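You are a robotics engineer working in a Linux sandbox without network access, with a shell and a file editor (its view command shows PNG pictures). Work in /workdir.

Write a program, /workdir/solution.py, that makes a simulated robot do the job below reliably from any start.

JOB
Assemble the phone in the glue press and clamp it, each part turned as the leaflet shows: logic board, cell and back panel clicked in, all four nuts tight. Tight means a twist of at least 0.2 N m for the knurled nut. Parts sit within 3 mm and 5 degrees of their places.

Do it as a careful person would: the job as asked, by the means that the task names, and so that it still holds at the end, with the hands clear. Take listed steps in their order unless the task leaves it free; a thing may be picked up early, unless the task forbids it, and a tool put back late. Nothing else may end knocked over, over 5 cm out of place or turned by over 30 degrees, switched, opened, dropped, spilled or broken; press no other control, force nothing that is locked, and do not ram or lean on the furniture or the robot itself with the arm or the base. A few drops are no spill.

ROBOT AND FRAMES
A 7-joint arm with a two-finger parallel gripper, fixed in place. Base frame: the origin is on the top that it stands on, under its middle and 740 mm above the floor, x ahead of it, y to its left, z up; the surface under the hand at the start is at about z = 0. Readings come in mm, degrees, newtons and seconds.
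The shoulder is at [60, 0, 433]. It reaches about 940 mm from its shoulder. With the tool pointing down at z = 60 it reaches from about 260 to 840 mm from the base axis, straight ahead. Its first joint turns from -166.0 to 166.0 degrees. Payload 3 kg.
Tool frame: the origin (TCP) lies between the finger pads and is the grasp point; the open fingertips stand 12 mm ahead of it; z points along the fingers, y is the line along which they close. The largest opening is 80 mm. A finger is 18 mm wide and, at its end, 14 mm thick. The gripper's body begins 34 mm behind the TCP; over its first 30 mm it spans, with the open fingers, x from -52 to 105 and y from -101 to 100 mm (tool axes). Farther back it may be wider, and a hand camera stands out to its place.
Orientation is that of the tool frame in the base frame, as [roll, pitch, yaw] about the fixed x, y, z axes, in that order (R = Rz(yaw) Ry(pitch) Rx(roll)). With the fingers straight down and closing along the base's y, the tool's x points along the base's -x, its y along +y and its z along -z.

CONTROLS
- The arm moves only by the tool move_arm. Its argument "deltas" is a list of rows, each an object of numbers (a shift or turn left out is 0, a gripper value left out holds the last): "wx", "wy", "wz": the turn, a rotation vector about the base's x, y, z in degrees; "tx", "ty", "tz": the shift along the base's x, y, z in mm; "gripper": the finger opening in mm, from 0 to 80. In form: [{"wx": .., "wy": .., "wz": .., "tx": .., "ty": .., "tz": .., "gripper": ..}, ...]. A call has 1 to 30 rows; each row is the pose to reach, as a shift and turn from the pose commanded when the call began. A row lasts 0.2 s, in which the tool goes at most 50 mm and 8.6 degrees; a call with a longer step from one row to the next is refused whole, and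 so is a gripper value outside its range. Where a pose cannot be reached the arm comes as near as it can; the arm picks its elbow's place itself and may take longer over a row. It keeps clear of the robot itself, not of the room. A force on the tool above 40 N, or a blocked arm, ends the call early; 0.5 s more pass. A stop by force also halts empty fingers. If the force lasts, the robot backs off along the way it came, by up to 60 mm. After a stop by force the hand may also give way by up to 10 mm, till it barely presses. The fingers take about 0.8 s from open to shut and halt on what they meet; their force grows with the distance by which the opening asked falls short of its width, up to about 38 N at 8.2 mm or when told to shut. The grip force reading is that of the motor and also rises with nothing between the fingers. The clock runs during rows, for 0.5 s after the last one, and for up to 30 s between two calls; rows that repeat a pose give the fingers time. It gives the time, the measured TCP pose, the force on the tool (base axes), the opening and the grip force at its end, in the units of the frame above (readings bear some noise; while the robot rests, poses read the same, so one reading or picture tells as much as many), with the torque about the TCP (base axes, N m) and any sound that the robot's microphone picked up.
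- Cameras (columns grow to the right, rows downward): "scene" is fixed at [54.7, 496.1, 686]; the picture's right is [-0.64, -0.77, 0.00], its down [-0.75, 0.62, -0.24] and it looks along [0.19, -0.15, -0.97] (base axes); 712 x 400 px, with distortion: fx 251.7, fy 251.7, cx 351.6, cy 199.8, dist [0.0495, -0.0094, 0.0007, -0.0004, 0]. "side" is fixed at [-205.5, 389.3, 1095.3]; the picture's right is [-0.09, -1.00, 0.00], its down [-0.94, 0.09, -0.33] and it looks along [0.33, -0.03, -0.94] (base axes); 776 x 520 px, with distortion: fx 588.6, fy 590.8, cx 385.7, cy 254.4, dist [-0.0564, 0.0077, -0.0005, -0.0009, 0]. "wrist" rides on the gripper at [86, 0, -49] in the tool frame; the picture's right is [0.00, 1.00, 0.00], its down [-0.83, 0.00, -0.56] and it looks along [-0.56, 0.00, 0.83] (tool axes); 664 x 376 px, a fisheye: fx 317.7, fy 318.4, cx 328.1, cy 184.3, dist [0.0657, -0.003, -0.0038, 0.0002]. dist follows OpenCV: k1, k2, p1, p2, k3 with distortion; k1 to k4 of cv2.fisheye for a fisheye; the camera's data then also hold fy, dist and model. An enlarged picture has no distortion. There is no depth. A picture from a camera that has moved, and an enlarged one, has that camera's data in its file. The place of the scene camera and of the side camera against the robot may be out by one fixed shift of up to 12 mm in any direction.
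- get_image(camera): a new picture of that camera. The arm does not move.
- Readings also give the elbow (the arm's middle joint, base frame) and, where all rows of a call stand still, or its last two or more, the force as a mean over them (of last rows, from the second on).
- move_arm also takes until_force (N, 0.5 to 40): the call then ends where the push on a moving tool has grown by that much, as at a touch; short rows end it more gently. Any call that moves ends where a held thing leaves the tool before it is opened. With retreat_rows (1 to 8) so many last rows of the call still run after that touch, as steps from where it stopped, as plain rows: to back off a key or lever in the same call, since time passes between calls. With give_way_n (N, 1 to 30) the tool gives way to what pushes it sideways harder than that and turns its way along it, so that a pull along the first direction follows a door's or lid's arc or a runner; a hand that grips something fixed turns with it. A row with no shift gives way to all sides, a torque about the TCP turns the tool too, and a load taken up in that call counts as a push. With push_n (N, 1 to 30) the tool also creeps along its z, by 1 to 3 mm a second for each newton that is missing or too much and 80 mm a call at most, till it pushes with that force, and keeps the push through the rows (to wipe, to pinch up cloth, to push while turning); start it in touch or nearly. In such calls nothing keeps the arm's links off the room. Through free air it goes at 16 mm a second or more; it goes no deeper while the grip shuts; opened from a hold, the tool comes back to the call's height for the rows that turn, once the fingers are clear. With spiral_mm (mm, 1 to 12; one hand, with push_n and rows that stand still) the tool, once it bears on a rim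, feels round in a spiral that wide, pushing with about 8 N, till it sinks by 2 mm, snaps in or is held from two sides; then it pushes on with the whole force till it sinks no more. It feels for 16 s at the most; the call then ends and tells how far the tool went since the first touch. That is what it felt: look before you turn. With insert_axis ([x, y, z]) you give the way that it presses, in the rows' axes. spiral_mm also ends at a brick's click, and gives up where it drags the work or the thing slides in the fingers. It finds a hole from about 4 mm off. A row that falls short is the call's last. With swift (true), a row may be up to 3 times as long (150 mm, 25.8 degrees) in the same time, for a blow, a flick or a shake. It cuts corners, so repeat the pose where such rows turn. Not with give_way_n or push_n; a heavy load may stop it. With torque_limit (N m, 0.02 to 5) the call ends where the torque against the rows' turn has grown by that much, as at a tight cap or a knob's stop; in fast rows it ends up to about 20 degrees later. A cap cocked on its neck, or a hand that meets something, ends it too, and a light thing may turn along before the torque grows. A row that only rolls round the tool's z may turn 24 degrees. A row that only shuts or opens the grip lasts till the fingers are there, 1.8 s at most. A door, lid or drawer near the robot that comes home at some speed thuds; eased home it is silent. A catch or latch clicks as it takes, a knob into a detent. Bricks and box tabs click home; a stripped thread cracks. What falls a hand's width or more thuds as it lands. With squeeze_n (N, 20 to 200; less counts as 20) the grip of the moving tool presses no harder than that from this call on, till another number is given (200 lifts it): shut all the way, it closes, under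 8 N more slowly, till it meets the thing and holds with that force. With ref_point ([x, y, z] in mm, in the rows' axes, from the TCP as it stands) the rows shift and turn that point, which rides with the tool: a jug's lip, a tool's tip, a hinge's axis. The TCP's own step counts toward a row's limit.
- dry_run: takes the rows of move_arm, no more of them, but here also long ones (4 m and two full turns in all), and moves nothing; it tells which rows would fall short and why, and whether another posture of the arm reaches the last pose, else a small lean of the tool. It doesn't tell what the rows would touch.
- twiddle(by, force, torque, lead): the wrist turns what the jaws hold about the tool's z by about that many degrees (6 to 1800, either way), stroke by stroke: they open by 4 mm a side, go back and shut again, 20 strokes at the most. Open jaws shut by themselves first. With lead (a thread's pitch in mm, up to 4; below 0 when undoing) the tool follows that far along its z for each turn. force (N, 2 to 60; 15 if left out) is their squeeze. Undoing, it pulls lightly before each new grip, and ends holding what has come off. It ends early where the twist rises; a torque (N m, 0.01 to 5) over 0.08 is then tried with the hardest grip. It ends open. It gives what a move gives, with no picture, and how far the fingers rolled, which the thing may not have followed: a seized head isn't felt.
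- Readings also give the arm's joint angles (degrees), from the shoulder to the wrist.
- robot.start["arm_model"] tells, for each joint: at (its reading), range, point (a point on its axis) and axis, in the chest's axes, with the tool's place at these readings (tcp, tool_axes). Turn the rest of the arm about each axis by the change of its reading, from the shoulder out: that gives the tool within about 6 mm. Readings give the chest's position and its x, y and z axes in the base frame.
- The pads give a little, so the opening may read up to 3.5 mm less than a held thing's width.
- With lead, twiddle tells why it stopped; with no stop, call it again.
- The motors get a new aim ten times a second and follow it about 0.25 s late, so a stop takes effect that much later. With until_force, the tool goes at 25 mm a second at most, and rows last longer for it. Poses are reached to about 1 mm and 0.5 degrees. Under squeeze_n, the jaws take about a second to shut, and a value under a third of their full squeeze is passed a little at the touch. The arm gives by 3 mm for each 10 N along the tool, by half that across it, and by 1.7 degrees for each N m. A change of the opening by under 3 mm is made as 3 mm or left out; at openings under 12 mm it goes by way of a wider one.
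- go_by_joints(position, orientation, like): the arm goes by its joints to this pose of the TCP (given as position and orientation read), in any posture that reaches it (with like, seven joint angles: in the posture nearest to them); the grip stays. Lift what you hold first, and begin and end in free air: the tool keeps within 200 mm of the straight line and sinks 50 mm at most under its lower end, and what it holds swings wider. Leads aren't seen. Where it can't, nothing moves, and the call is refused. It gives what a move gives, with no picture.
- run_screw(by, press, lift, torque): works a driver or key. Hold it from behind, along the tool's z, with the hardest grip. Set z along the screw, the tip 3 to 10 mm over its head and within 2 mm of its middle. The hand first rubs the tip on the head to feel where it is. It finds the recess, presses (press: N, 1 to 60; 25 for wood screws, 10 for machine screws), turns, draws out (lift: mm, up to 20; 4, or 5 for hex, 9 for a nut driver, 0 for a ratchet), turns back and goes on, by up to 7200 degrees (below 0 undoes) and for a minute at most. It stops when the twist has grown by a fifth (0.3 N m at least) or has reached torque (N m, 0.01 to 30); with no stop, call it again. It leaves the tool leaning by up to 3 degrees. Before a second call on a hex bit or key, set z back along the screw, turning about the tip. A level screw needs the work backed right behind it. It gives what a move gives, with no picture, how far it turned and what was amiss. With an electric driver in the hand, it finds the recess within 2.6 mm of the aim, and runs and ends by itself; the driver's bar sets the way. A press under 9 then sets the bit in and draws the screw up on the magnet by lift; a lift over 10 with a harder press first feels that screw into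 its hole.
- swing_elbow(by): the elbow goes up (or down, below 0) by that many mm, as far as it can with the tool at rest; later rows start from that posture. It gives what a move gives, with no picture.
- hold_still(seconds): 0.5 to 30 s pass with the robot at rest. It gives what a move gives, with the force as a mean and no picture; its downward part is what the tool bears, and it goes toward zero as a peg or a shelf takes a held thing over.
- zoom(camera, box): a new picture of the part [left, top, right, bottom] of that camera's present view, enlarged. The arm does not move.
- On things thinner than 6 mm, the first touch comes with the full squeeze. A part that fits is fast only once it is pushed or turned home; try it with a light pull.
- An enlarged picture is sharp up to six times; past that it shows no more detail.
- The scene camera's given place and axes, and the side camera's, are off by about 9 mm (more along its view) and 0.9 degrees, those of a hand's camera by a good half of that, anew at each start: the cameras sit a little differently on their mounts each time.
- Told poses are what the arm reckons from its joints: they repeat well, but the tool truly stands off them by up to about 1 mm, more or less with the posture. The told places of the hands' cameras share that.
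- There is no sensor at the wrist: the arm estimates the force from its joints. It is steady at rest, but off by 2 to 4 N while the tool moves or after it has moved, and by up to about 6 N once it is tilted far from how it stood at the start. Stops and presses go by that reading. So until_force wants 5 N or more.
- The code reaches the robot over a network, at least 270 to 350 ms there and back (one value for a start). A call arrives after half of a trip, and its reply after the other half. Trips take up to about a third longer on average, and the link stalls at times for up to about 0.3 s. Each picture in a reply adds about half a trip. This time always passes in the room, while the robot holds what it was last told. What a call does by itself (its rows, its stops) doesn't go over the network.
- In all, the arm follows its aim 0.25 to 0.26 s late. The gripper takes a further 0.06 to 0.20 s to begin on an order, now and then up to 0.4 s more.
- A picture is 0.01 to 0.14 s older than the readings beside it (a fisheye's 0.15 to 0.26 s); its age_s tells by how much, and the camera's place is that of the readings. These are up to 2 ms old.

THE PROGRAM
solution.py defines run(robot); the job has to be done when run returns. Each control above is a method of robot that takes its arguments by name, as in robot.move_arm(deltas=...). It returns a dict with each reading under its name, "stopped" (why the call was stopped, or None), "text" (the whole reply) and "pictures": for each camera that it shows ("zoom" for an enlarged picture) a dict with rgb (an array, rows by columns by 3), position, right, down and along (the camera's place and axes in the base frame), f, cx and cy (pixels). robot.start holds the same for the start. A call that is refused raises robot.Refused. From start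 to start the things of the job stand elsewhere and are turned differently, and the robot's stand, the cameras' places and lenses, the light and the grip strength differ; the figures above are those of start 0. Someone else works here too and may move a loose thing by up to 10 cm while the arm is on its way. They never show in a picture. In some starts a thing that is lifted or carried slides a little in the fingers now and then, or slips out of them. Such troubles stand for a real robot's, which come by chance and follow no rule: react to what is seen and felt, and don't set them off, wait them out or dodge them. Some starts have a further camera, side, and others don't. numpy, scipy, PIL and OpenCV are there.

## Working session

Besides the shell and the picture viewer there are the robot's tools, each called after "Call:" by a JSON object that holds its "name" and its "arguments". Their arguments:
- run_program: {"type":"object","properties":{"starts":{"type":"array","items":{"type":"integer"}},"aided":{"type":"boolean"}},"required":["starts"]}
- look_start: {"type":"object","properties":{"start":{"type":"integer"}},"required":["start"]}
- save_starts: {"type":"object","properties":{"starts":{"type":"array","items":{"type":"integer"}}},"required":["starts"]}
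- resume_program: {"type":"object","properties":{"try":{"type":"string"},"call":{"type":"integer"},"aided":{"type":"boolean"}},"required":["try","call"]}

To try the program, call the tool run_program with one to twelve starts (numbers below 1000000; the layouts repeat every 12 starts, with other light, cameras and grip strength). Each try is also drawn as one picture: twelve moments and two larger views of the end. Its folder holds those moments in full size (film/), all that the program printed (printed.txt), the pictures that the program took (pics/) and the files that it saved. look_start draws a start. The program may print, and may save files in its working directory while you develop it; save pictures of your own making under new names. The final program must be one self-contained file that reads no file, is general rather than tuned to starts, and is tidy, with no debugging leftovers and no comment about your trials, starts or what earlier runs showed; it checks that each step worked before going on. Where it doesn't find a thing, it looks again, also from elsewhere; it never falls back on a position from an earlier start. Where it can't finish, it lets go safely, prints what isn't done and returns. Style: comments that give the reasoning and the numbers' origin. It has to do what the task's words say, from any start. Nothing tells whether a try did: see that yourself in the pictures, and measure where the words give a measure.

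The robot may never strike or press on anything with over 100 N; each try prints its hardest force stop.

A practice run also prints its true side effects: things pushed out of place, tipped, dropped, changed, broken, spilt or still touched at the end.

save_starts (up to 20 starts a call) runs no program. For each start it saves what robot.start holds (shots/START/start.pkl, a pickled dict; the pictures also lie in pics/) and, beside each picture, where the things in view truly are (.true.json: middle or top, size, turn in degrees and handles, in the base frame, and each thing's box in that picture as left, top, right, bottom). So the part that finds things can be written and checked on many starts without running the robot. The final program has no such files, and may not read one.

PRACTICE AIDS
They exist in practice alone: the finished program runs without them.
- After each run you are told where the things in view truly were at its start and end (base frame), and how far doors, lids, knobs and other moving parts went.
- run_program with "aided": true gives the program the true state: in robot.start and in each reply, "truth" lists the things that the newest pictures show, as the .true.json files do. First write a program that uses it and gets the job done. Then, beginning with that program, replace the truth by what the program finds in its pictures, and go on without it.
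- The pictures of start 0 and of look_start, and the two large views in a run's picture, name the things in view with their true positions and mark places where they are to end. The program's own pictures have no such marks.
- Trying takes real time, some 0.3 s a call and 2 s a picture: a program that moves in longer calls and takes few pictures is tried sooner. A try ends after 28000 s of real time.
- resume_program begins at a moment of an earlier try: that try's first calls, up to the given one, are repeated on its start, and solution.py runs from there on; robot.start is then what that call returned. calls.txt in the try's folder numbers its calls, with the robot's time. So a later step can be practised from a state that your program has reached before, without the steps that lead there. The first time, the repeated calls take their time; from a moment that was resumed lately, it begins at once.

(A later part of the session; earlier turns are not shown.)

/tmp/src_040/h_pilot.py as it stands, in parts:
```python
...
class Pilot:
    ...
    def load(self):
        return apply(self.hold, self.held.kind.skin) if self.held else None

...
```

View /workdir/runs/040_start104/film.png

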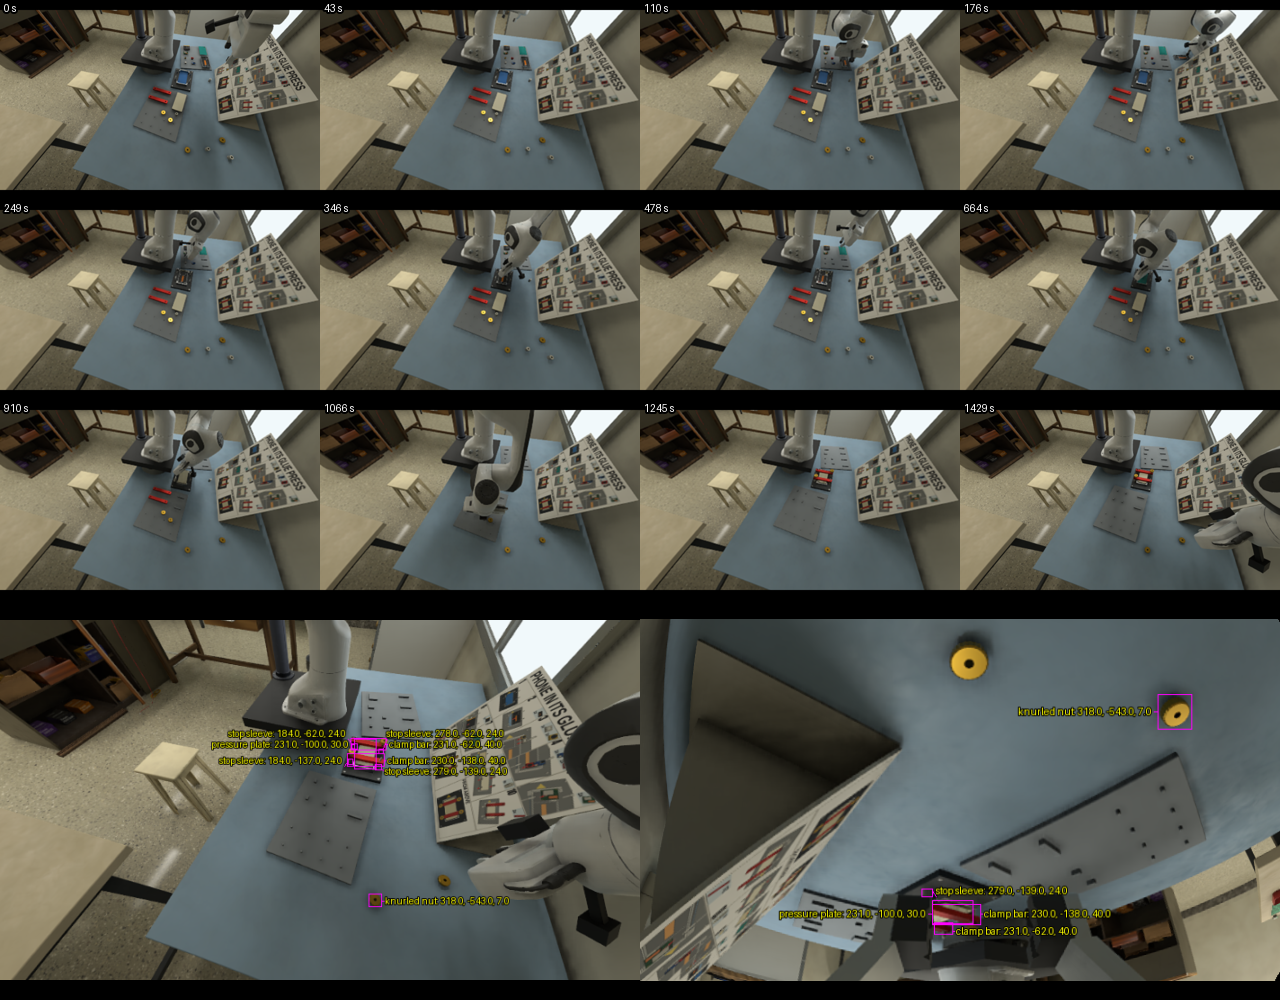

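```bash
cd /workdir && cat src/i_plan.py src/g_room.py; cat dev/hook.py
```

```text
# ----------------------------------------------------------------------------
# Choosing how to hold a thing, so that the hand has room both where it lies and where it goes.
# ----------------------------------------------------------------------------

# Far things are reached only with the fingers leaning out, things beside the robot's mount with them
# leaning in. Leaning the other way, past 35 degrees, would put the camera on the table; past 57, the back.
PITCHES = (0, 8, -8, 16, -16, 24, -24, 30, -30, 35, -35, 41, 46, 50, 54, 57)
OPEN_TO_TAKE, OPEN_TO_LEAVE = 7.0, 3.5      # beyond the thing's width; the jaws make no step under 3 mm
CARRY = STUD_TOP + 8                        # the height of a load's underside on its way
MOST_DROP = 15.0                            # from the guides' tops to the chassis's floor, and a little

# A pose to work at: its posture, the shift that takes the hand clear, and how far a load has to fall from it.
Way = namedtuple("Way", "cost tool joints back drop")
NO_WAY = Way(np.inf, None, None, None, 0)


def cheaper(first, second):
    return second if second.cost < first.cost else first


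def fingers_at(point, yaw, pitch):
    """The tool pose whose fingertips reach down to the point. Leaning fingers work with their lower corner."""
    side, corner = np.copysign(1, pitch), np.interp(abs(pitch), (0, 24, 48, 72), (-9, -3, 0.5, 3.5))
    return pose(*point, yaw) @ hand((side * corner, 0, 0), 0, pitch) @ twist((9 * side, 0, -TIP))


def lean_cost(tools):
    lean = np.degrees(np.arccos(np.clip(-tools[..., 2, 2], -1, 1)))
    return lean / 25 + (lean / 35) ** 2


def turns_of(kind):
    """A round thing may be taken, and put down, at any turn."""
    return np.array([pose(yaw=yaw) for yaw in ((0,) if kind.period else range(0, 360, 10))])


def spans_of(kind, place):
    """Where the fingers can span a thing that lies so.

    Each span is a frame in the top face with y across the thing, the length and the width there, the bites and a cost.
    """
    faces = [(0, 0, 0), (180, 0, 0), (0, 90, 0)] + [(0, -90, 0), (90, 0, 0), (-90, 0, 0)] * bool(kind.period)
    for turn in faces:
        face = twist(kind.middle, turn)
        if (place @ turns_of(kind) @ face)[:, 2, 2].max() > 0.5:
            size = np.abs(kind.size @ face[:3, :3])
            deep = min(size[2] - 0.3, size[2] / 2 + 4)      # a round thing on its side has to be held below its middle
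            bites = kind.bites if not any(turn) else (deep,) if turn[1] and not kind.period else (deep, deep / 2)
            for yaw in (0, 90, 180, 270) if kind.period or turn[1] else (0,):
                length, width = size[1::-1] if yaw % 180 else size[:2]
                yield face @ pose(0, 0, size[2] / 2, yaw), length * bool(kind.period or turn[1]), width, bites, 0
    for yaw, x, y, width in kind.chips if place[2, 2] > 0.5 else ():
        yield from ((pose(x, y, kind.top, yaw + turn), 0, width, (kind.top - 2.4,), 4) for turn in (0, 180))


def grips_of(kind, place, pitches=PITCHES):
    """Tool poses in the thing's frame, the widths that they span, and costs for being off its middle or shallow."""
    found = []
    for frame, length, width, bites, cost in spans_of(kind, place):
        step = 3 if length < 40 else 6
        steps = int(max(0, length / 2 - 3) / step)
        for off in np.arange(-steps, steps + 1) * step if width + OPEN_TO_TAKE < 80 else ():
            for pitch in pitches:
                for rank, bite in enumerate(bites):
                    tool = frame @ fingers_at((off, 0, -bite), 0, pitch) @ twist((0, -jaw_middle(width), 0))
                    found.append((tool, round(width, 2), cost + 4 * abs(off) / (length or 1) + 1.6 * rank ** 3))
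    return [np.array(column) for column in zip(*found)]


def tipped_by(kind, places):
    """The angles between these poses and the right way up."""
    return np.degrees(np.arccos(np.clip((places[..., 2, :3] @ kind.ups.T).max(-1), -1, 1)))


def least_tip(kind, grips):
    """How near to the right way up a hand at the table's level can bring a thing that it holds so."""
    hands = np.array([hand((0, 0, 0), 0, pitch, roll) for pitch in range(-38, 59, 4) for roll in (-20, 0, 20)])
    return tipped_by(kind, hands[:, None] @ np.linalg.inv(grips)).min(0)


class Planner:
    def __init__(self, room):
        self.room, self.chain = room, room.chain
        self.dice = np.random.default_rng(0)
        self.failed = []        # tool poses that did not work: the next try should be a different one

    def postures(self, tools, weight=1.0):
        """Postures for an array of tool poses, and their costs: endless where the arm does not reach."""
        joints, costs = np.zeros(tools.shape[:-2] + (7,)), np.full(tools.shape[:-2], np.inf)
        sane = (tools[..., 2, 2] < 0.1) & (np.abs(tools[..., 2, 1]) < 0.7)      # else the palm is under the table
        if sane.any():
            joints[sane], there = self.chain.solve(tools[sane])
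            costs[sane] = np.where(there, self.chain.strain(joints[sane]), np.inf)
        for tool in self.failed:
            costs += 4 * np.exp(-(((tools - tool)[..., :3, :] / (0.4, 0.4, 0.4, 25)) ** 2).sum((-2, -1)))
        return joints, costs + weight * lean_cost(tools)

    @staticmethod
    def cheapest(judge, tools, joints, costs):
        """The best of the ways that `judge` makes of the poses; it can only add to their costs."""
        best = NO_WAY
        for k in np.argsort(costs):
            if costs[k] >= best.cost:
                break
            best = cheaper(best, judge(costs[k], tools[k], joints[k]))
        return best

    def way(self, cost, obstacles, tool, joints, gap, back, drop=0):
        """The way to a pose, if the hand can go straight back from it by that shift.

        Near its own mount the robot keeps a clearance that is only roughly known, so being there costs.
        """
        tools = [shifted(tool, back * share) for share in (0, 0.3, 0.6, 1)]
        postures, there = self.chain.solve(tools, joints)
        if not (there.all() and np.abs(postures - joints).max() < 40
                and all(self.room.is_free(obstacles, t, gap, q, 0.5) for t, q in zip(tools[1:], postures[1:]))):
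            return NO_WAY
        slack = np.mean([min(self.room.slacks(self.room.stand, t, gap, q, most=8)) for t, q in zip(tools, postures)])
        return Way(cost + (8 - slack) / 2, tool, joints, back, drop)

    def taker(self, thing, width):
        """A judge of poses to take the thing from."""
        # A tray may have been pushed. The hand keeps above the trays' level if it can, else above the thing's own.
        low, gap = max(0, thing.kind.lowest(thing.place)), width + OPEN_TO_TAKE
        floors = [TRAY_TOP] * bool(2 * thing.middle[2] - low > TRAY_TOP + 2) + [low] * bool(low < TRAY_TOP - 1)
        rooms = [self.room.obstacles(floor=floor) for floor in floors or [low]]

        def judge(cost, tool, joints):
            best, raised = NO_WAY, shifted(tool, UP * thing.stray)      # the tips may touch what a stray thing lies on
            for rank, obstacles in enumerate(rooms):
                if self.room.is_free(obstacles, raised, gap, joints, 1):
                    cost += 2 * rank + (3 - min(self.room.slacks(obstacles, raised, gap, joints, most=3))) / 2
                    # It is best lifted straight up; failing that, it is drawn back along the fingers.
                    for k, out in enumerate((UP, -tool[:3, 2])):
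                        if best.cost > cost + 0.1:
                            back = out * max(40, (CARRY - thing.place[2, 3]) / max(out[2], 0.6))
                            best = cheaper(best, self.way(cost + 0.1 * k, obstacles, tool, joints, gap, back))
                    break
            return best
        return judge

    def putter(self, thing, height, width, most_drop=MOST_DROP):
        """A judge of poses to put the thing down from. Where the fingers have no room, they let go higher up."""
        obstacles, gap = self.room.obstacles(thing, 0), width + OPEN_TO_LEAVE + 1.5

        def judge(cost, tool, joints):
            def free(drop):
                return self.room.is_free(obstacles, shifted(tool, UP * drop), gap, joints, 0.7)

            low, drop = 0.0, 0.0 if free(0) else most_drop
            if drop and not free(drop):
                return NO_WAY
            while drop - low > 0.3:
                low, drop = (low, (low + drop) / 2) if free((low + drop) / 2) else ((low + drop) / 2, drop)
            back = UP * max(25, CARRY - height - drop)
            return self.way(cost + 0.4 * drop, obstacles, shifted(tool, UP * drop), joints, gap, back, drop)
        return judge

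    def poses_to_put(self, kind, place, grips):
        """For each grip, all the tool poses that have the thing at the place."""
        tools = np.concatenate([place @ turns_of(kind) @ end @ grips[:, None] for end in kind.ends], 1)
        return (tools, *self.postures(tools, 2))

    def way_to_take(self, thing, place=None):
        """The best way to take the thing, with the cost of then putting it at the place, and the width held.

        Without a place, it is to be held so that it can be put down the right way up, or as nearly so as can be.
        """
        kind = thing.kind
        grips, widths, costs = grips_of(kind, thing.place)
        takes = thing.place @ turns_of(kind) @ grips[:, None]
        takes = (takes, *self.postures(takes))
        if place is None:
            costs = costs + least_tip(kind, grips) / 4
        least = costs + takes[2].min(1)
        if place is not None:
            puts = self.poses_to_put(kind, place, grips)
            least += puts[2].min(1)
            putters = {width: self.putter(thing, place[2, 3], width) for width in set(widths)}
        takers = {width: self.taker(thing, width) for width in set(widths)}
        best = NO_WAY, 0
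        for k in np.argsort(least):
            if least[k] >= best[0].cost:
                break
            way = self.cheapest(takers[widths[k]], *(part[k] for part in takes))
            cost = costs[k] + way.cost
            if place is not None and cost < best[0].cost:
                cost += self.cheapest(putters[widths[k]], *(part[k] for part in puts)).cost
            if cost < best[0].cost:
                best = way._replace(cost=cost), widths[k]
        return best

    def way_to_put(self, thing, hold, width, place):
        """The best way to put the thing, as it is held, at the place."""
        puts = self.poses_to_put(thing.kind, place, inv(hold)[None])
        return self.cheapest(self.putter(thing, place[2, 3], width), *(part[0] for part in puts))

    def way_to_tip(self, thing, hold, width, spot):
        """The best way to set a thing that is held the wrong way up on the spot, so that it falls the right way."""
        kind = thing.kind
        tools = [hand(spot, yaw, pitch, roll) for yaw in range(0, 360, 30) for pitch in range(-44, 90, 4)
                 for roll in (0, -12, 12, -24, 24, -36, 36)]
        tools = np.array([shifted(tool, np.r_[(spot - apply(tool @ hold, kind.middle))[:2], -kind.lowest(tool @ hold)])
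                          for tool in tools])
        joints, costs = self.postures(tools, 0)
        # A flat thing falls the right way from 65 degrees. That is worth letting go a little above the table.
        tipped = tipped_by(kind, tools @ hold)
        costs += tipped / 4 + np.maximum(0, tipped - 65) * 0.75 + 4 * np.abs(tools[:, 2, 1])
        return self.cheapest(self.putter(thing, 0, width, 2 * MOST_DROP), tools, joints, costs)

    def way_to_touch(self, spot, without, leeway, drag=np.zeros(3)):
        """The best way to set the shut fingertips on a spot, or within the leeway of it along its x and y."""
        obstacles, point = self.room.obstacles(without, 0), spot[:3, 3]
        tools = np.array([hand(point, yaw_of(spot) + turn, pitch) @ twist((9 * np.sign(pitch), 0, -TIP))
                          for turn in range(0, 360, 30) for pitch in PITCHES[:11]])
        joints, costs = self.postures(tools, 4)
        shifts = np.dstack(np.meshgrid(*(np.linspace(-x, x, 5) for x in leeway), [0])).reshape(-1, 3)
        shifts = apply(pose(yaw=yaw_of(spot)), np.unique(shifts, axis=0))
        shares = np.linspace(0, 1, int(norm(drag) / 8) + 2)

        def judge(cost, tool, joints):
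            free = all(self.room.is_free(obstacles, shifted(tool, drag * share), 0, joints, 1.5) for share in shares)
            return self.way(cost, obstacles, tool, joints, 0, UP * max(20, CARRY - point[2])) if free else NO_WAY

        return self.cheapest(judge, [shifted(tool, shift) for tool in tools for shift in shifts],
                             np.repeat(joints, len(shifts), 0),
                             (costs[:, None] + np.linalg.norm(shifts, axis=1) / 4).ravel())

    def drags(self, thing):
        """Shifts, the best first, that bring a hemmed-in or leaning thing to lie flat with room for the fingers."""
        kind, others, walls = thing.kind, self.room.screen(thing), self.room.walls()
        flat = kind.levelled(thing.place)
        low, lean = kind.lowest(thing.place), np.cross(turn_between(flat, thing.place), UP)
        downhill = unit(lean) * (norm(lean) > 4)
        # Its outline is taken 1 mm small, for it may touch what hems it in.
        outline = apply(flat, (kind.skin - kind.middle) * (1 - 2 / kind.size) + kind.middle)
        grips, widths, costs = grips_of(kind, flat, (0,))
        # The lanes between the press and the trays run along the press's axes, or nearly.
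        bearings = np.r_[yaw_of(self.room.press) + np.arange(0, 360, 22.5), yaw_of(flat) + np.arange(0, 360, 90)]
        found = []
        for bearing in bearings:
            way, level, luck = pose(yaw=bearing)[:3, 0], 2 * kind.lowest(flat) - low, 1.5 * self.dice.random()
            found.append((luck + 2 * downhill @ way - 30, way * 15))        # blindly, if nothing else will do
            for length in np.arange(2, 2 * kind.radius + 40, 2):
                heights = others.heights(outline + way * length)
                if heights.max() > level + 1:
                    if length > 6:      # at first it may seem to lie in what it touches
                        break
                    continue
                level = heights.max()
                if length < 12 or length % 6 == 0:
                    place = shifted(flat, way * length + UP * (level + 1 - kind.lowest(flat)))
                    room = max(self.room.finger_slack(others, tool, width + OPEN_TO_TAKE, 4) - cost / 4
                               for grip, width, cost in zip(grips, widths, costs) if cost % 4 == 0
                               for tool in (place @ turns_of(kind)[::3] @ grip) if abs(tool[2, 1]) < 0.3)
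                    # What it leans on or lies against may also be something that is not known.
                    away = min(1, length / (1.5 * kind.radius)) * (1.5 + 2 * downhill @ way)
                    steady = (heights > level - 1).mean()
< truncated lines 259-351 >
...s=True) / 25), low, high)
        return joints, ~np.isin(np.arange(len(goals)), busy)

    def strain(self, joints):
        """A cost for postures near a joint's end, with the elbow swung aside or with the wrist turned over."""
        room = np.minimum(joints - self.low, self.high - joints)
        ends = (np.maximum(0, 1 - room / [20, 10, 20, 12, 20, 12, 30]) ** 2).sum(-1)
        return 4 * ends + np.abs(joints[..., 2]) / 30 + 3 * (np.abs(joints[..., 4]) > 100)

    def balls(self, joints):
        """Middles and radii of balls that take in the forearm and the wrist."""
        tool, points, axes = (a[0] for a in self.forward(np.array([joints])))
        middles = np.vstack([points[4] - np.outer([0, 80, 160, 240], axes[4]), points[4] + np.outer([-60, 60], axes[5]),
                             apply(tool, [(0, 0, -240), (0, 0, -195), (0, 0, -150), (55, 0, -125)])])
        return middles, np.array([55, 60, 60, 60, 50, 50, 45, 50, 48, 35.0])


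def finger_skin():
    """A finger with its pad at y = 0: 14 mm thick at the tip, 26 mm from 35 mm behind it."""
    points = skin((-9, 0, -34), (9, 20, TIP), 2.5)
    return points * np.c_[np.interp(points[:, 2], (-23, TIP), (10.5 / 9, 1)),
                          np.interp(points[:, 2], (-23, TIP), (26.4 / 20, 14.3 / 20)), np.ones(len(points))]


FINGER = finger_skin()
# The palm, the housing behind it, a lump on its back, and the camera on its bracket, as touches on the table show them.
BODY = [skin((-32, -101, -34), (32, 101, -34), 5), skin((-32, -101, -100), (32, 101, -34), 12),
        skin((-52, -40, -100), (-32, 40, -45), 6),
        np.vstack([skin((32, -18, -80), (96, 18, -47), 6), skin((96, -18, -85), (107, 18, -56), 6)])]


def stand_shape():
    """The robot's own mount: a plate on a foot, the arm's column with the 10 to 20 mm it keeps clear, and a post."""
    s = Shape().prism(rect(335, 347, -20.5, 46.5), 0, 100, "")
    s.prism(circle(165, 60, 0, 12), 100, 520, "").prism(circle(185, 60, 0, 12), 100, 240, "")
    s.prism(rect(150, 190, -15), 100, 240, "")
    return s.prism(circle(100, -150, 175, 8), 100, 1200, "")


SHEET = twist((0, 0, 2.6), (-28.8, 0, 0))       # the leaflet, 420 x 306 mm, leans back so on its easel
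LEAFLET = Shape().add(Shape().prism(rect(420, 2, 0, 1), 0, 306), SHEET)
WALL = Shape().prism(rect(4000, 1000, 0, 940), 0, 2000)         # the table ends some 460 mm behind the press


def easel_shape(spare):
    """The leaflet's board and the strut behind it."""
    strut = Shape().prism(np.array([(0, 0), (180, 0), (180, 270), (148, 270)]), -170, 170)
    board = Shape().prism(rect(420 + 2 * spare, 8 + 2 * spare, 0, 4), -spare, 306 + spare)
    return Shape().add(board, SHEET, False).add(strut, twist(turn=np.full(3, 120 / 3 ** 0.5)), False)


class Thing:
    def __init__(self, kind, place, stray=False):
        self.kind, self.place = kind, place
        self.stray = stray      # whether it is no longer as it was laid out
        self.seat = None        # its place in the press, once it is built in
        self.turned = 0.0       # degrees, of a nut on its stud

    @property
    def middle(self):
        return apply(self.place, self.kind.middle)

    @property
    def summit(self):
        """The point over its middle that is as high as it reaches, whichever way up it lies."""
        return self.middle + UP * (self.middle[2] - self.kind.lowest(self.place))


class Room:
    def __init__(self, start):
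        self.chain = Chain(start)
        self.stand = stand_shape()
        self.beyond = Shape()       # the leaflet and the wall behind it, once found
        self.trays = Shape()
        self.press = None
        self.things = []

    def of(self, kind):
        return [thing for thing in self.things if thing.kind is kind]

    def set_leaflet(self, place, spare):
        self.beyond = Shape().add(easel_shape(spare), place, False).add(WALL, self.press, False)

    def set_press(self, place):
        self.press = place
        for thing in self.things:
            if thing.seat is not None:
                thing.place = place @ thing.seat

    def walls(self):
        return Shape().add(self.stand, edges=False).add(self.beyond, edges=False)

    def screen(self, *without):
        """All that stands on the table."""
        s = self.walls().add(self.trays, edges=False)
        if self.press is not None and PRESS not in without:
            s.add(PRESS.shape, self.press, False)
        for thing in self.things:
            if thing not in without:
                s.add(thing.kind.solid, thing.place, False)
        return s

    def known(self, *without):
        """The edges that are known to be on the table."""
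        s = Shape().add(PRESS.shape, self.press).add(self.trays)
        for thing in self.things:
            if thing not in without:
                s.add(thing.kind.shape, thing.place)
        return s

    def obstacles(self, without=None, floor=TRAY_TOP):
        """The same with the table. That counts as high as the trays, or as the leaflet till it is found."""
        return self.screen(without).prism(rect(4000, 4000), -100, floor - 0.5 if self.beyond.solids else 300, "")

    @staticmethod
    def finger_slack(obstacles, tool, gap, most):
        fingers = [tool @ twist((0, jaw_middle(gap) + side * gap / 2, 0), (0, 0, 90 - 90 * side)) for side in (1, -1)]
        return min(obstacles.distance(apply(finger, FINGER), most).min() for finger in fingers)

    def slacks(self, obstacles, tool, gap, joints, load=None, most=15.0):
        """The room round each part of the hand, a load (points in the tool frame) and the forearm, up to `most`.

        The farther from the fingertips, the more is kept spare.
        """
        yield self.finger_slack(obstacles, tool, gap, most)
        for part in BODY:
            yield obstacles.distance(apply(tool, part), most + 1.5).min() - 1.5
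        if load is not None:
            yield obstacles.distance(apply(tool, load), most).min()
        middles, radii = self.chain.balls(joints)
        yield (obstacles.distance(middles, most + 65) - radii).min() - 5

    def is_free(self, obstacles, tool, gap, joints, spare, load=None):
        return all(slack >= spare for slack in self.slacks(obstacles, tool, gap, joints, load, max(spare, 0) + 1))
# ---- development hook: logging, checkpoints ----
import pickle,time,os,functools,traceback,glob
np.set_printoptions(precision=2,suppress=True,linewidth=200)
def sh(T): return np.r_[T[:3,3],Rotation.from_matrix(T[:3,:3]).as_euler('xyz',degrees=True)]
class G: n=0; t=0; log=None; depth=0; job=None; views=0; truth=[]; t0=time.time(); last=None
def L(*a): G.log.write(f'{G.n:4d} {G.t:6.0f} '+' '*G.depth+' '.join(f'{x:.2f}' if isinstance(x,(float,np.floating)) else str(x) for x in a)+'\n'); G.log.flush()
class Spy:
    def __init__(s,r): s.r=r; s.start=r.start; s.Refused=r.Refused
    def __getattr__(s,k):
        def f(**kw):
            try: x=getattr(s.r,k)(**kw)
            except s.r.Refused as e: L('!REFUSED',k,str(e)[:30],G.q,np.round(kw.get('like',0)),np.round(kw.get('position',0))); raise
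            G.n+=1; G.t=x.get('time',G.t); G.last=x; G.q=x.get('joint angles',getattr(G,'q',0))
            if x.get('truth'): G.truth=x['truth']
            odd=[l[:110] for l in x['text'].split('\n') if l.startswith('heard') or 'out of reach' in l]
            st=x.get('stopped')
            if st or odd:
                calm=st and ('as much as was asked' in st or 'torque grew' in st)
                L('.' if calm and not odd else '!',k,(st or '')[:25 if calm else 150] if not calm else st[-22:],odd or '',np.array(x['position']),np.array(x['ft_force']),'gap',x['finger_gap'],*(('tq',x['wrist_torque'],x['grasp_force']) if 'torque_limit' in kw else ()))
            return x
        return f
def trace(cls,name,pre=None,post=None):
    old=getattr(cls,name)
    @functools.wraps(old)
    def new(*a,**k):
        if pre: L(name,*pre(*a,**k))
        G.depth+=bool(pre); t=time.process_time()
        try: r=old(*a,**k)
        except Exception as e:
            G.depth-=bool(pre); L('!',name,'raised',repr(e)); raise
        G.depth-=bool(pre)
        said=post and post(r,*a,**k)
        if said is not None: L(name,'->',*said,f'[{time.process_time()-t:.0f}s]' if time.process_time()-t>4 else '')
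        return r
    setattr(cls,name,new)
_look=Arm.look
def look(s,point,field):
    v=_look(s,point,field); v.no=G.n
    d={k:x for k,x in v.__dict__.items() if k not in('_tones','hand','rgb')}; d.update(solids=v.hand.solids,boxes=v.hand.boxes,tcp=s.tcp,truth=G.truth)
    os.makedirs('views',exist_ok=True); pickle.dump(d,open(f'views/{G.n}.pkl','wb')); cv2.imwrite(f'views/{G.n}.png',v.rgb[:,:,::-1],[cv2.IMWRITE_PNG_COMPRESSION,1])
    return v
Arm.look=look
FITS=[]
_fit=fit
def fit(shape,guess,views,spread,screen=None,enough=.8,tries=8):
    r=_fit(shape,guess,views,spread,screen,enough,tries); FITS.append(r); return r
_judge=judge
def judge(*a):
    r=_judge(*a); SURE.append(r[1]); return r
SURE=[]
def sup(): s=[round(f[1],2) for f in FITS[-3:]]; n=len(FITS); FITS.clear(); u=max(SURE,default=0); SURE.clear(); return f'sup{s}/{n} sure {u:.2f}'
def wy(w): return 'NONE' if w.tool is None else f'cost {w.cost:.1f} lean {180-tilt_of(w.tool):.0f} drop {w.drop:.1f} q {np.round(w.joints).astype(int)}'
TN={'chassis':'phone chassis','camera':'rear camera','buzzer':'buzzer motor','speaker':'ringer speaker','port board':'port board','logic board':'logic board','cell':'pouch cell','back panel':'back panel','pressure plate':'pressure plate','bar':'clamp bar','sleeve':'stop sleeve','nut':'knurled nut'}
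def trus(kind,near): return sorted((x for x in G.truth if x['name']==TN[kind.name]),key=lambda x:norm(x['centre']-near))
def tru(t): return ''.join(f"TRUE {np.array(x['centre']).astype(int)} t{x['tilt']} y{x['yaw']:.0f}" for x in trus(t.kind,t.middle)[:1])
def nos(V): return [v.no for v in V]
trace(Planner,'way_to_take',None,lambda r,s,t,p=None:(wy(r[0]),'w',r[1],'' if r[0].tool is None else sh(inv(t.place)@r[0].tool).round()))
trace(Planner,'way_to_put',None,lambda r,*a:(wy(r),))
trace(Planner,'way_to_touch',None,lambda r,s,p,*a:(wy(r),'' if r.tool is None else sh(inv(s.room.press)@r.tool).round(1)))
trace(Planner,'way_to_turn',None,lambda r,*a:(wy(r[0]),len(r[1])))
trace(Scout,'measure',None,lambda r,s,t,V:(r,nos(V),sh(t.place),sup(),tru(t) if t.stray else ''))
trace(Scout,'measure_press',None,lambda r,s,V,i:(r,nos(V),sh(s.room.press)[[0,1,2,5]],sup()))
trace(Scout,'calibrate_camera',None,lambda r,s:(sh(s.arm.fix),sh(s.room.press),sup()))
trace(Scout,'survey',None,lambda r,s,*a:(nos(s.overview),[(t.kind.name[:4],*sh(t.place)[[0,1,2,5]].round().astype(int).tolist(),int(tilt_of(t.place))) for t in s.room.things],sup()))
def trup(k,p): return ''.join(f"TRUE {np.array(x['centre']).astype(int)} t{x['tilt']} y{x['yaw']:.0f}" for x in trus(k,p)[:1])
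trace(Scout,'locate',None,lambda r,s,k,p,V,*a:(nos(V),p.round(),'none' if r[0] is None else f'{apply(r[0],k.middle).round()} t{tilt_of(r[0]):.0f} merit {r[1]:.2f}',trup(k,p)))
trace(Scout,'leads',lambda s,k,V:(nos(V),),lambda r,*a:(np.round(r).tolist(),))
trace(Scout,'tie_heights',None,lambda r,s,x:(x,))
trace(Scout,'seek',lambda s,k:(k.name,None if s.last_seen is None else s.last_seen[:3,3]),lambda r,s,k:('FOUND',s.room.things[-1].middle.round(),round(tilt_of(s.room.things[-1].place)),tru(s.room.things[-1]),sup()))
trace(Scout,'find_press_again',lambda s:())
_mh=Scout.measure_hold
def mh(s):
    h=s.pilot.hold; r=_mh(s); L('measure_hold ->',r,[G.n],sh(inv(h)@s.pilot.hold),sup()); return r
Scout.measure_hold=mh
trace(Arm,'settle',None,lambda r,s,g,b,w:(r,s.tcp[:3,3]-g[:3,3],turn_between(g,s.tcp)))
trace(Hands,'take',lambda s,t,p:(t.kind.name,))
trace(Hands,'grasp',None,lambda r,s,*a:('gap',s.arm.gap,s.width,s.arm.reply['grasp_force']))
trace(Hands,'put',lambda s,seat:())
trace(Hands,'set_aside',lambda s,g=None:())
trace(Hands,'release',lambda s,w,p,seat=None:(sh(inv(p)@s.arm.tcp@s.pilot.hold),))
trace(Hands,'inspect',None,lambda r,s,t,V,*a:(nos(V),None if r is None else sh(r),sup()))
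trace(Hands,'drag',lambda s,t:())
trace(Hands,'tip_over',lambda s:())
trace(Hands,'slide',lambda s,w,x,st:(x,))
trace(Planner,'way_to_tip',None,lambda r,s,t,h,*a:(wy(r),'' if r.tool is None else tipped_by(t.kind,r.tool@h)))
trace(Hands,'touch',None,lambda r,s,*a:(tips_height(s.arm.tcp)-s.room.press[2,3],))
trace(Hands,'stands_proud',None,lambda r,*a:(r,))
trace(Hands,'clicks',None,lambda r,*a:(r,))
trace(Hands,'rub',lambda s,t,o,c:(c,))
trace(Hands,'tighten',lambda s,n:(),lambda r,s,n:(n.turned,))
trace(Pilot,'route',None,lambda r,s,a,b,c:(len(r),a.round(),b.round()) if len(r)>2 or not r else None)
KN={k.name:k for k in KINDS}
def save_state(j):
    seats=[s for k,s in STEPS]
    st=dict(n=G.n,fix=j.arm.fix,aim=j.arm.aim,press=j.room.press,trays=j.room.trays.__dict__,beyond=j.room.beyond.__dict__,left=len(j.to_do),overview=nos(j.scout.overview),dir=getattr(G,'dir',os.getcwd()),
      things=[(t.kind.name,t.place,next((i for i,s in enumerate(seats) if s is t.seat),None)) for t in j.room.things])
    pickle.dump(st,open(f'state{G.n}.pkl','wb'))
def load_view(d,no):
    x=pickle.load(open(f'{d}/views/{no}.pkl','rb')); v=View.__new__(View); v.__dict__.update(x); v._tones={}; v.hand=Shape(); v.hand.solids=x['solids']; v.hand.boxes=x['boxes']
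    v.rgb=cv2.imread(f'{d}/views/{no}.png')[:,:,::-1].copy(); return v
def load_state(j,st):
    j.arm.fix=st['fix']; j.room.press=st['press']; j.room.trays.__dict__.update(st.get('trays',{})); j.room.beyond.__dict__.update(st['beyond']); j.to_do=j.to_do[len(j.to_do)-st['left']:]; j.arm.aim=st['aim']
    for n,p,i in st['things']:
        t=Thing(KN[n],p); t.seat=None if i is None else STEPS[i][1]; j.room.things.append(t)
    j.scout.overview=[load_view(st['dir'],no) for no in st['overview']]; G.dir=st['dir']
STOP_AT=0
class Todo(list):
    def pop(s,k):
        r=list.pop(s,k); save_state(G.job); L('== done',r[0],f'real {time.time()-G.t0:.0f} cpu {time.process_time():.0f}')
        if len(s)<=STOP_AT: s.clear()
        return r
_work=Job.work
def work(j):
    G.job=j; j.to_do=Todo(j.to_do); save_state(j); L('== start',f'real {time.time()-G.t0:.0f} cpu {time.process_time():.0f}'); _work(j)
Job.work=work
_run=run
def run(robot):
    G.log=open('log.txt','w'); spy=Spy(robot)
    try:
        if 'pictures' in robot.start and 'wrist' in robot.start['pictures'] and robot.start['time']==0: return _run(spy)
        d,n=open('/workdir/dev/resume.txt').read().split(); st=pickle.load(open(f'/workdir/runs/{d}/state{n}.pkl','rb')); G.n=int(n)
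        s0=pickle.load(open(f"/workdir/shots/{int(d.split('start')[1])%12}/start.pkl",'rb'))
        spy.start=dict(s0,**{k:v for k,v in robot.start.items() if k!='pictures'}); spy.start['pictures']=spy.get_image(camera='wrist')['pictures']
        j=Job(spy); load_state(j,st); j.work(); j.finish()
    except Exception:
        L(traceback.format_exc()); print(traceback.format_exc()[-600:])
```

```bash
cd /workdir && n=$(grep -n "REFUSED" runs/039_start92/log.txt | head -1 | cut -d: -f1); grep -c REFUSED runs/039_start*/log.txt; grep -n "== done" runs/039_start92/log.txt | tail -4; awk '$1>=560 && $1<=760' runs/039_start92/log.txt | cut -c1-230 | grep -v "settle\|measure_press\|inspect" | tail -90
```

```text
runs/039_start84/log.txt:0
runs/039_start85/log.txt:0
runs/039_start86/log.txt:0
runs/039_start87/log.txt:0
runs/039_start88/log.txt:0
runs/039_start89/log.txt:0
runs/039_start90/log.txt:0
runs/039_start91/log.txt:0
runs/039_start92/log.txt:34
runs/039_start93/log.txt:2
runs/039_start94/log.txt:0
runs/039_start95/log.txt:0
409: 695   1318 == done bar in its place real 1861 cpu 244
429: 728   1368 == done nut in its place real 1913 cpu 249
448: 760   1418 == done nut in its place real 1965 cpu 254
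1045:1536   3342 == done nut in its place real 5748 cpu 2630
 565   1112 take sleeve
 565   1112  way_to_take -> cost 9.5 lean 35 drop 0.0 q [-50  63   0 104   0 -22   0] w 15.09 [ -0.   1.  28. 180.  35. 130.] 
 569   1121  measure -> True [569] [ 498.28 -515.96    0.52   -0.09    0.12    0.08] sup[0.88, 0.88, 0.88]/3 sure 0.85  
 571   1123  measure -> True [569, 571] [ 498.27 -515.93    0.82   -0.04    0.08    0.08] sup[0.89, 0.89, 0.9]/3 sure 0.86  
 576   1133  grasp -> gap 13.80 15.09 33.10 
 576   1133 put
 576   1133  way_to_put -> cost 7.0 lean 35 drop 2.1 q [ -26   34   -2  166  -14   15 -173] 
 581   1144  measure_hold -> True [581] [-1.72  1.36 -1.92  0.19 -0.29 -0.  ] sup[0.7, 0.58, 0.7]/9 sure 0.00
 585   1150  . move_arm  along as the tool got  [184.  -62.4  89.4] [ 0.1 -1.3 -1.1] gap 13.60
 586   1154  . move_arm  along as the tool got  [184.9 -62.6  66.4] [ 0.2 -1.4 -0.7] gap 13.60
 587   1155  . move_arm  along as the tool got  [184.9 -62.7  66.3] [ 0.2 -2.1 -2.7] gap 13.60
 588   1157  way_to_put -> cost 6.7 lean 35 drop 0.0 q [ -26   34   -2  167  -14   15 -173] 
 590   1158  measure_hold -> True [590] [ 0.38  0.18 -0.5  -0.51 -0.1   0.  ] sup[0.6, 0.67, 0.92]/9 sure 0.00
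 594   1164  . move_arm  along as the tool got  [183.7 -61.9  89. ] [-1.2 -2.3 -2. ] gap 13.60
 596   1172  . move_arm  along as the tool got  [184.8 -62.6  43.2] [ 1.  -1.8 -0.6] gap 13.60
 597   1174  release [  0.72   1.03   0.58   0.1    0.08 -59.98]
 600   1178 == done sleeve in its place real 1755 cpu 241
 600   1178 take sleeve
 600   1178  way_to_take -> cost 1.3 lean 1 drop 0.0 q [-12  39   1 153   1 -12 -32] w 15.09 [ -0.  -0.  25. 180.   0. -70.] 
 604   1186  measure -> True [604] [412.61 -64.92   0.53   0.04   0.27 -89.81] sup[0.92, 0.92, 0.92]/3 sure 0.90  
 606   1188  measure -> True [604, 606] [412.42 -64.59   1.09   0.09   0.09 -89.81] sup[0.91, 0.91, 0.9]/3 sure 0.88  
 613   1200  grasp -> gap 13.90 15.09 33.30 
 613   1200 put
 613   1200  way_to_put -> cost 1.1 lean 0 drop 0.0 q [-32  39   0 167   0 -25 -32] 
 617   1204  measure_hold -> True [617] [-0.03 -0.29  0.21  0.06  0.07  0.  ] sup[0.82]/1 sure 0.00
 625   1218  . move_arm  along as the tool got  [ 278.7 -137.3   38.2] [-1.7 -0.7 -1.2] gap 13.90
 626   1220  . move_arm  along as the tool got  [ 278.7 -137.3   38.2] [-1.7 -0.5 -1.7] gap 13.90
 626   1220  release [ -0.53  -0.39   0.89   0.05   0.13 -20.06]
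 629   1224 == done sleeve in its place real 1787 cpu 242
 629   1224 way_to_take -> cost 4.8 lean 24 drop 0.0 q [-75  35  -4 145 -77  22   3] w 20.00 [ -0.  -0.  18. 180. -24. -90.] 
 629   1224 way_to_take -> cost 4.8 lean 24 drop 0.0 q [-72  34  -4 152 -85  20  15] w 20.00 [  -0.   -0.   18. -180.  -24.  -90.] 
 629   1224 take bar
 629   1224  way_to_take -> cost 4.8 lean 24 drop 0.0 q [-75  35  -4 145 -77  22   3] w 20.00 [ -0.  -0.  18. 180. -24. -90.] 
 632   1229  measure -> True [632] [ 116.89 -323.33   15.59   -0.06   -0.27  -94.81] sup[0.97, 0.98, 0.95]/3 sure 0.98  
 634   1231  measure -> True [632, 634] [ 117.05 -323.26   15.75    0.26   -0.24  -94.84] sup[0.97, 0.98, 0.99]/3 sure 0.98  
 639   1241  grasp -> gap 19.20 20.00 32.70 
 639   1241 put
 639   1241  way_to_put -> cost 3.3 lean 24 drop 0.0 q [-23  30  -4 165 -55  11  28] 
 643   1245  measure_hold -> True [643] [-0.51 -0.05 -1.16 -0.22  0.2   0.27] sup[0.92]/1 sure 0.00
 655   1262  . move_arm  along as the tool got  [231.6 -62.3  55.3] [-0.1 -1.1 -1.5] gap 18.90
 656   1264  . move_arm  along as the tool got  [231.6 -62.1  55.3] [-0.4  0.1  3.6] gap 18.90
 656   1264  release [ 0.01  0.06  0.48 -0.07  0.06 -0.06]
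 659   1267 == done bar in its place real 1819 cpu 243
 659   1267 take bar
 659   1267  way_to_take -> cost 2.9 lean 0 drop 0.0 q [-66  39   0 163   0 -22 -61] w 20.00 [ -0.  54.  15. 180.   0. -90.] 
 662   1272  measure -> True [662] [ 121.98 -253.43   15.78    0.     -0.36  -94.81] sup[0.98, 0.98, 0.98]/3 sure 0.98  
 664   1274  measure -> True [662, 664] [ 122.3  -253.48   15.76    0.18   -0.33  -94.91] sup[0.97, 0.97, 0.97]/3 sure 0.97  
 675   1291  grasp -> gap 19.40 20.00 33.50 
 675   1291 put
 675   1291  way_to_put -> cost 1.0 lean 0 drop 0.0 q [-31  35   0 168   0 -23 -31] 
 679   1295  measure_hold -> True [679] [-0.07  0.7   0.19 -0.23  0.12  0.54] sup[0.99]/1 sure 0.00
 691   1312  . move_arm  along as the tool got  [ 285.1 -138.6   50.5] [-1.  -0.7 -0.6] gap 19.40
 692   1314  . move_arm  along as the tool got  [ 285.3 -138.5   50.4] [ 0.3 -2.  -0.7] gap 19.40
 692   1314  release [ 0.4   0.26  0.14 -0.25 -0.01  0.01]
 695   1318 == done bar in its place real 1861 cpu 244
 695   1318 way_to_take -> cost 3.2 lean 16 drop 0.0 q [-63  56   0  95  -8  44 -16] w 25.75 [  -1.    0.   23. -180.  -16. -130.] 
 695   1318 way_to_take -> cost 3.4 lean 16 drop 0.0 q [-48  58   0  90   1  47   1] w 25.75 [  -1.    0.   23.  180.  -16. -140.] 
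 695   1318 way_to_take -> cost 2.7 lean 15 drop 0.0 q [-70  41   0 128  -1  26   1] w 25.75 [  -0.    0.   23. -180.  -16. -160.] 
 695   1318 way_to_take -> cost 2.6 lean 15 drop 0.0 q [-75  39   0 136   3  20   3] w 25.75 [  -0.    0.   23. -180.  -16. -170.] 
 695   1318 take nut
 695   1318  way_to_take -> cost 2.6 lean 15 drop 0.0 q [-75  39   0 136   3  20   3] w 25.75 [  -0.    0.   23. -180.  -16. -170.] 
 699   1325  measure -> True [699] [ 168.31 -396.46    8.54    0.07    0.07  -89.82] sup[0.82, 0.79, 0.79]/22 sure 0.82  
 701   1329  measure -> True [699, 701] [ 168.4  -396.42    8.47    0.08    0.    -89.82] sup[0.8, 0.78, 0.78]/22 sure 0.80  
 708   1343  grasp -> gap 24.10 25.75 32.60 
 708   1343 put
 708   1343  way_to_put -> cost 1.9 lean 16 drop 0.0 q [-12  24   5 162  84  12 -23] 
 712   1348  measure_hold -> True [712] [-0.13  1.21  0.32 -1.35  0.07 -0.  ] sup[0.83]/1 sure 0.00
 724   1363  . move_arm  along as the tool got  [277.8 -61.8  74.1] [ 0.1 -0.8 -1.2] gap 24.10
 725   1365  . move_arm  along as the tool got  [277.8 -61.8  74.1] [-0.1 -0.9 -1.7] gap 24.10
 725   1365  release [-0.18 -0.23  0.04 -0.02  0.19 10.1 ]
 728   1368 == done nut in its place real 1913 cpu 249
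 728   1368 way_to_take -> cost 3.5 lean 16 drop 0.0 q [ -65   57    0   93    2   46 -177] w 25.75 [ -0.  -1.  23. 180.  16.  20.] 
 728   1368 way_to_take -> cost 3.7 lean 16 drop 0.0 q [ -48   58    0   91    1   47 -179] w 25.75 [  0.  -1.  23. 180.  16.  40.] 
 728   1368 way_to_take -> cost 3.0 lean 15 drop 0.0 q [ -70   41    0  128   -1   26 -179] w 25.75 [ -0.  -1.  23. 180.  16.  20.] 
 728   1368 take nut
 728   1368  way_to_take -> cost 3.0 lean 15 drop 0.0 q [ -70   41    0  128   -1   26 -179] w 25.75 [ -0.  -1.  23. 180.  16.  20.] 
 731   1377  measure -> True [731] [ 214.93 -428.18    8.61   -0.03    0.11  -89.82] sup[0.75, 0.77, 0.77]/22 sure 0.77  
 733   1380  measure -> True [731, 733] [ 214.96 -428.3     8.61    0.03    0.03  -89.82] sup[0.85, 0.84, 0.93]/3 sure 0.85  
 740   1392  grasp -> gap 24.70 25.75 32.70 
 740   1392 put
 740   1392  way_to_put -> cost 2.3 lean 16 drop 0.0 q [ -52   25   -6  165  -96   11 -141] 
 744   1397  measure_hold -> True [744] [ 0.88 -0.3   0.26 -1.41 -0.2   0.  ] sup[0.62, 0.66, 0.67]/9 sure 0.00
 756   1413  . move_arm  along as the tool got  [ 183.6 -138.4   75.1] [-0.5 -2.1 -1.5] gap 24.70
 757   1415  . move_arm  along as the tool got  [ 183.6 -138.4   75.1] [-0.6 -1.8  1.4] gap 24.70
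 757   1415  release [ 0.3   0.1   0.65 -0.06 -0.12 69.85]
 760   1418 == done nut in its place real 1965 cpu 254
 760   1418 way_to_take -> cost 7.8 lean 16 drop 0.0 q [ -65   57    0   93    2   46 -177] w 25.75 [ -0.  -1.  23. 180.  16.  20.] 
 760   1418 way_to_take -> cost 7.9 lean 16 drop 0.0 q [ -48   58    0   91    1   47 -179] w 25.75 [  0.  -1.  23. 180.  16.  40.] 
 760   1418 take nut
 760   1418  way_to_take -> cost 7.8 lean 16 drop 0.0 q [ -65   57    0   93    2   46 -177] w 25.75 [ -0.  -1.  23. 180.  16.  20.] 
```

```bash
cd /workdir && sed -n 255,290p src/i_plan.py; sed -n 1,66p src/g_room.py; python3 -c "
import pickle
s=pickle.load(open('shots/8/start.pkl','rb'))
for j in s['arm_model']['joints'] if 'joints' in s['arm_model'] else [s['arm_model']]: print(j)
"
```

```text
                               for tool in (place @ turns_of(kind)[::3] @ grip) if abs(tool[2, 1]) < 0.3)
                    # What it leans on or lies against may also be something that is not known.
                    away = min(1, length / (1.5 * kind.radius)) * (1.5 + 2 * downhill @ way)
                    steady = (heights > level - 1).mean()
                    # Far out, or beside something tall, the hand has few ways to take it.
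                    middle = apply(place, kind.middle)
                    cramped = (max(0, norm((middle - self.chain.shoulder)[:2]) - 680) / 30
                               + (130 - walls.distance(middle[None] + 70 * UP, 130)[0]) / 30)
                    found.append((room + away + 3 * steady + luck - cramped - length / 60, way * length))
        return [shift for _, shift in sorted(found, key=lambda f: -f[0])]

    def way_to_turn(self, nut):
        """The best stroke for turning a nut clockwise: the way to its start, and the poses along it."""
        obstacles, gap = self.room.obstacles(), NUT.size[0] + OPEN_TO_TAKE
        # At this height the pads have the nut's rim all the way down the thread.
        point, best = apply(self.room.press @ nut.seat, UP), (NO_WAY, [])
        for pitch in sorted(range(-36, 50, 4), key=abs):
            tools = np.array([fingers_at(point, -7.5 * k, pitch) for k in range(48)])
            tools = tools @ twist((0, -jaw_middle(NUT.size[0]), 0))
            joints, costs = self.postures(tools, 2)
            if costs.min() + 2 > best[0].cost:
                continue
            costs += [0 if np.isfinite(cost) and self.room.is_free(obstacles, tool, gap, q, 1.5) else np.inf
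                      for tool, q, cost in zip(tools, joints, costs)]
            for first in range(48):
                # A stroke is under half a turn, for a row's turn counts from the call's start.
                for steps in (22, 16, 12, 8, 6, 5, 4, 3):
                    run = (first + np.arange(steps + 1)) % 48
                    cost = costs[run].mean() + 44 / steps
                    if cost < best[0].cost and np.abs(np.diff(joints[run], axis=0)).max() < 15:
                        way = self.way(cost, obstacles, tools[first], joints[first], gap, 30 * UP)
                        best = (way, tools[run]) if way.cost < best[0].cost else best
        return best
# ----------------------------------------------------------------------------
# Where the arm can go: its joints' limits, and what stands in the room.
# ----------------------------------------------------------------------------


class Chain:
    """The arm's kinematics, for many postures at once."""

    def __init__(self, start):
        model, chest, tool = start["arm_model"], np.eye(4), np.eye(4)
        chest[:3, :3], chest[:3, 3] = np.transpose(start["chest axes"]), start["chest position"]
        tool[:3, :3], tool[:3, 3] = Rotation.from_matrix(np.transpose(model["tool_axes"])).as_matrix(), model["tcp"]
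        self.tool, self.points = chest @ tool, apply(chest, model["point"])
        self.axes = unit(np.array(model["axis"]) @ chest[:3, :3].T)
        self.at = np.array(model["at"], float)
        self.low, self.high = np.array(model["range"], float).T
        self.shoulder = self.points[0]
        self.spins = np.zeros((7, 4, 4))        # each joint's turn is the exponential of its spin
        for spin, point, axis in zip(self.spins, self.points, self.axes):
            spin[:3, :3], spin[:3, 3] = np.cross(np.eye(3), axis), np.cross(point, axis)

    def forward(self, joints):
        """The tool's poses, and a point and the direction of each joint's axis."""
        m = np.tile(np.eye(4), (len(joints), 1, 1))
        points, axes = [], []
        for point, axis, k, angle in zip(self.points, self.axes, self.spins, np.radians(joints - self.at).T):
            points.append(m[:, :3, :3] @ point + m[:, :3, 3])
            axes.append(m[:, :3, :3] @ axis)
            m = m @ (np.eye(4) + np.sin(angle)[:, None, None] * k + (1 - np.cos(angle))[:, None, None] * (k @ k))
        return m @ self.tool, np.stack(points, 1), np.stack(axes, 1)

    def guess(self, goals):
        """Postures with the elbow up, from which the goals are near."""
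        out = goals[:, :2, 3] - 200 * goals[:, :2, 2] - self.shoulder[:2]
        bearing = np.degrees(np.arctan2(out[:, 1], out[:, 0]))
        yaw = np.degrees(np.arctan2(-goals[:, 0, 1], goals[:, 1, 1]))       # of the camera's side, reversed
        middle = (self.low[6] + self.high[6]) / 2
        joints = np.tile([0.0, 35, 0, 120, 0, 25, 0], (len(goals), 1))
        joints[:, 0], joints[:, 6] = bearing, wrap(bearing - yaw - middle) + middle
        return joints

    def solve(self, goals, seeds=None):
        """Postures for the goals by damped least squares, and which of them get there."""
        goals = np.array(goals)
        joints = self.guess(goals) if seeds is None else np.array(np.broadcast_to(seeds, (len(goals), 7)), float)
        low, high = self.low + 2, self.high - 2
        ease = np.array([1, 1, 0.02, 1, 1, 1, 1])       # joint 3 swings the elbow aside
        busy = np.arange(len(goals))
        for _ in range(40):
            tool, points, axes = self.forward(joints[busy])
            miss = np.c_[(goals[busy, :3, 3] - tool[:, :3, 3]) / 300,
                         Rotation.from_matrix(goals[busy, :3, :3] @ tool[:, :3, :3].transpose(0, 2, 1)).as_rotvec()]
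            rates = np.dstack([np.cross(axes, tool[:, None, :3, 3] - points) / 300, axes])
            off = np.abs(miss).max(1) > 1e-3
            busy, miss, rates = busy[off], miss[off], rates[off]
            if not len(busy):
                break
            now, free = joints[busy], np.tile(ease, (len(busy), 1))
            for _ in range(2):      # the second time without the joints that push against their ends
                eased = rates * free[..., None]
                step = eased @ np.linalg.solve(rates.transpose(0, 2, 1) @ eased + 4e-4 * np.eye(6), miss[..., None])
                step = np.degrees(step[..., 0])
                free = ease * ~((now <= low) & (step < 0) | (now >= high) & (step > 0))
            joints[busy] = np.clip(now + step / np.maximum(1, np.abs(step).max(1, keepdims=True) / 25), low, high)
        return joints, ~np.isin(np.arange(len(goals)), busy)

{'at': [14.03, -4.36, -15.93, 151.26, -2.21, 32.97, -0.01], 'range': [[-164.0, 164.0], [-99.0, 99.0], [-164.0, 164.0], [6.0, 174.0], [-164.0, 164.0], [-33.0, 179.0], [-209.0, 119.0]], 'point': [[60.0, 0.0, 0.0], [60.0, 0.0, 0.0], [36.7, -5.8, 315.1], [118.9, -8.6, 321.1], [397.0, -11.8, 43.7], [397.0, -11.8, 43.7], [484.9, -11.8, -63.3]], 'axis': [[0.0, 0.0, 1.0], [-0.2424, 0.9702, 0.0], [-0.0737, -0.0184, 0.9971], [0.0324, 0.9993, 0.0208], [0.5438, -0.0001, -0.8392], [0.0, 1.0, -0.0001], [-0.0004, -0.0001, -1.0]], 'slides': [False, False, False, False, False, False, False], 'tcp': [484.9, -11.9, -163.3], 'tool_axes': [[-1.0, -0.0001, 0.0004], [-0.0001, 1.0, -0.0001], [-0.0004, -0.0001, -1.0]]}
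```

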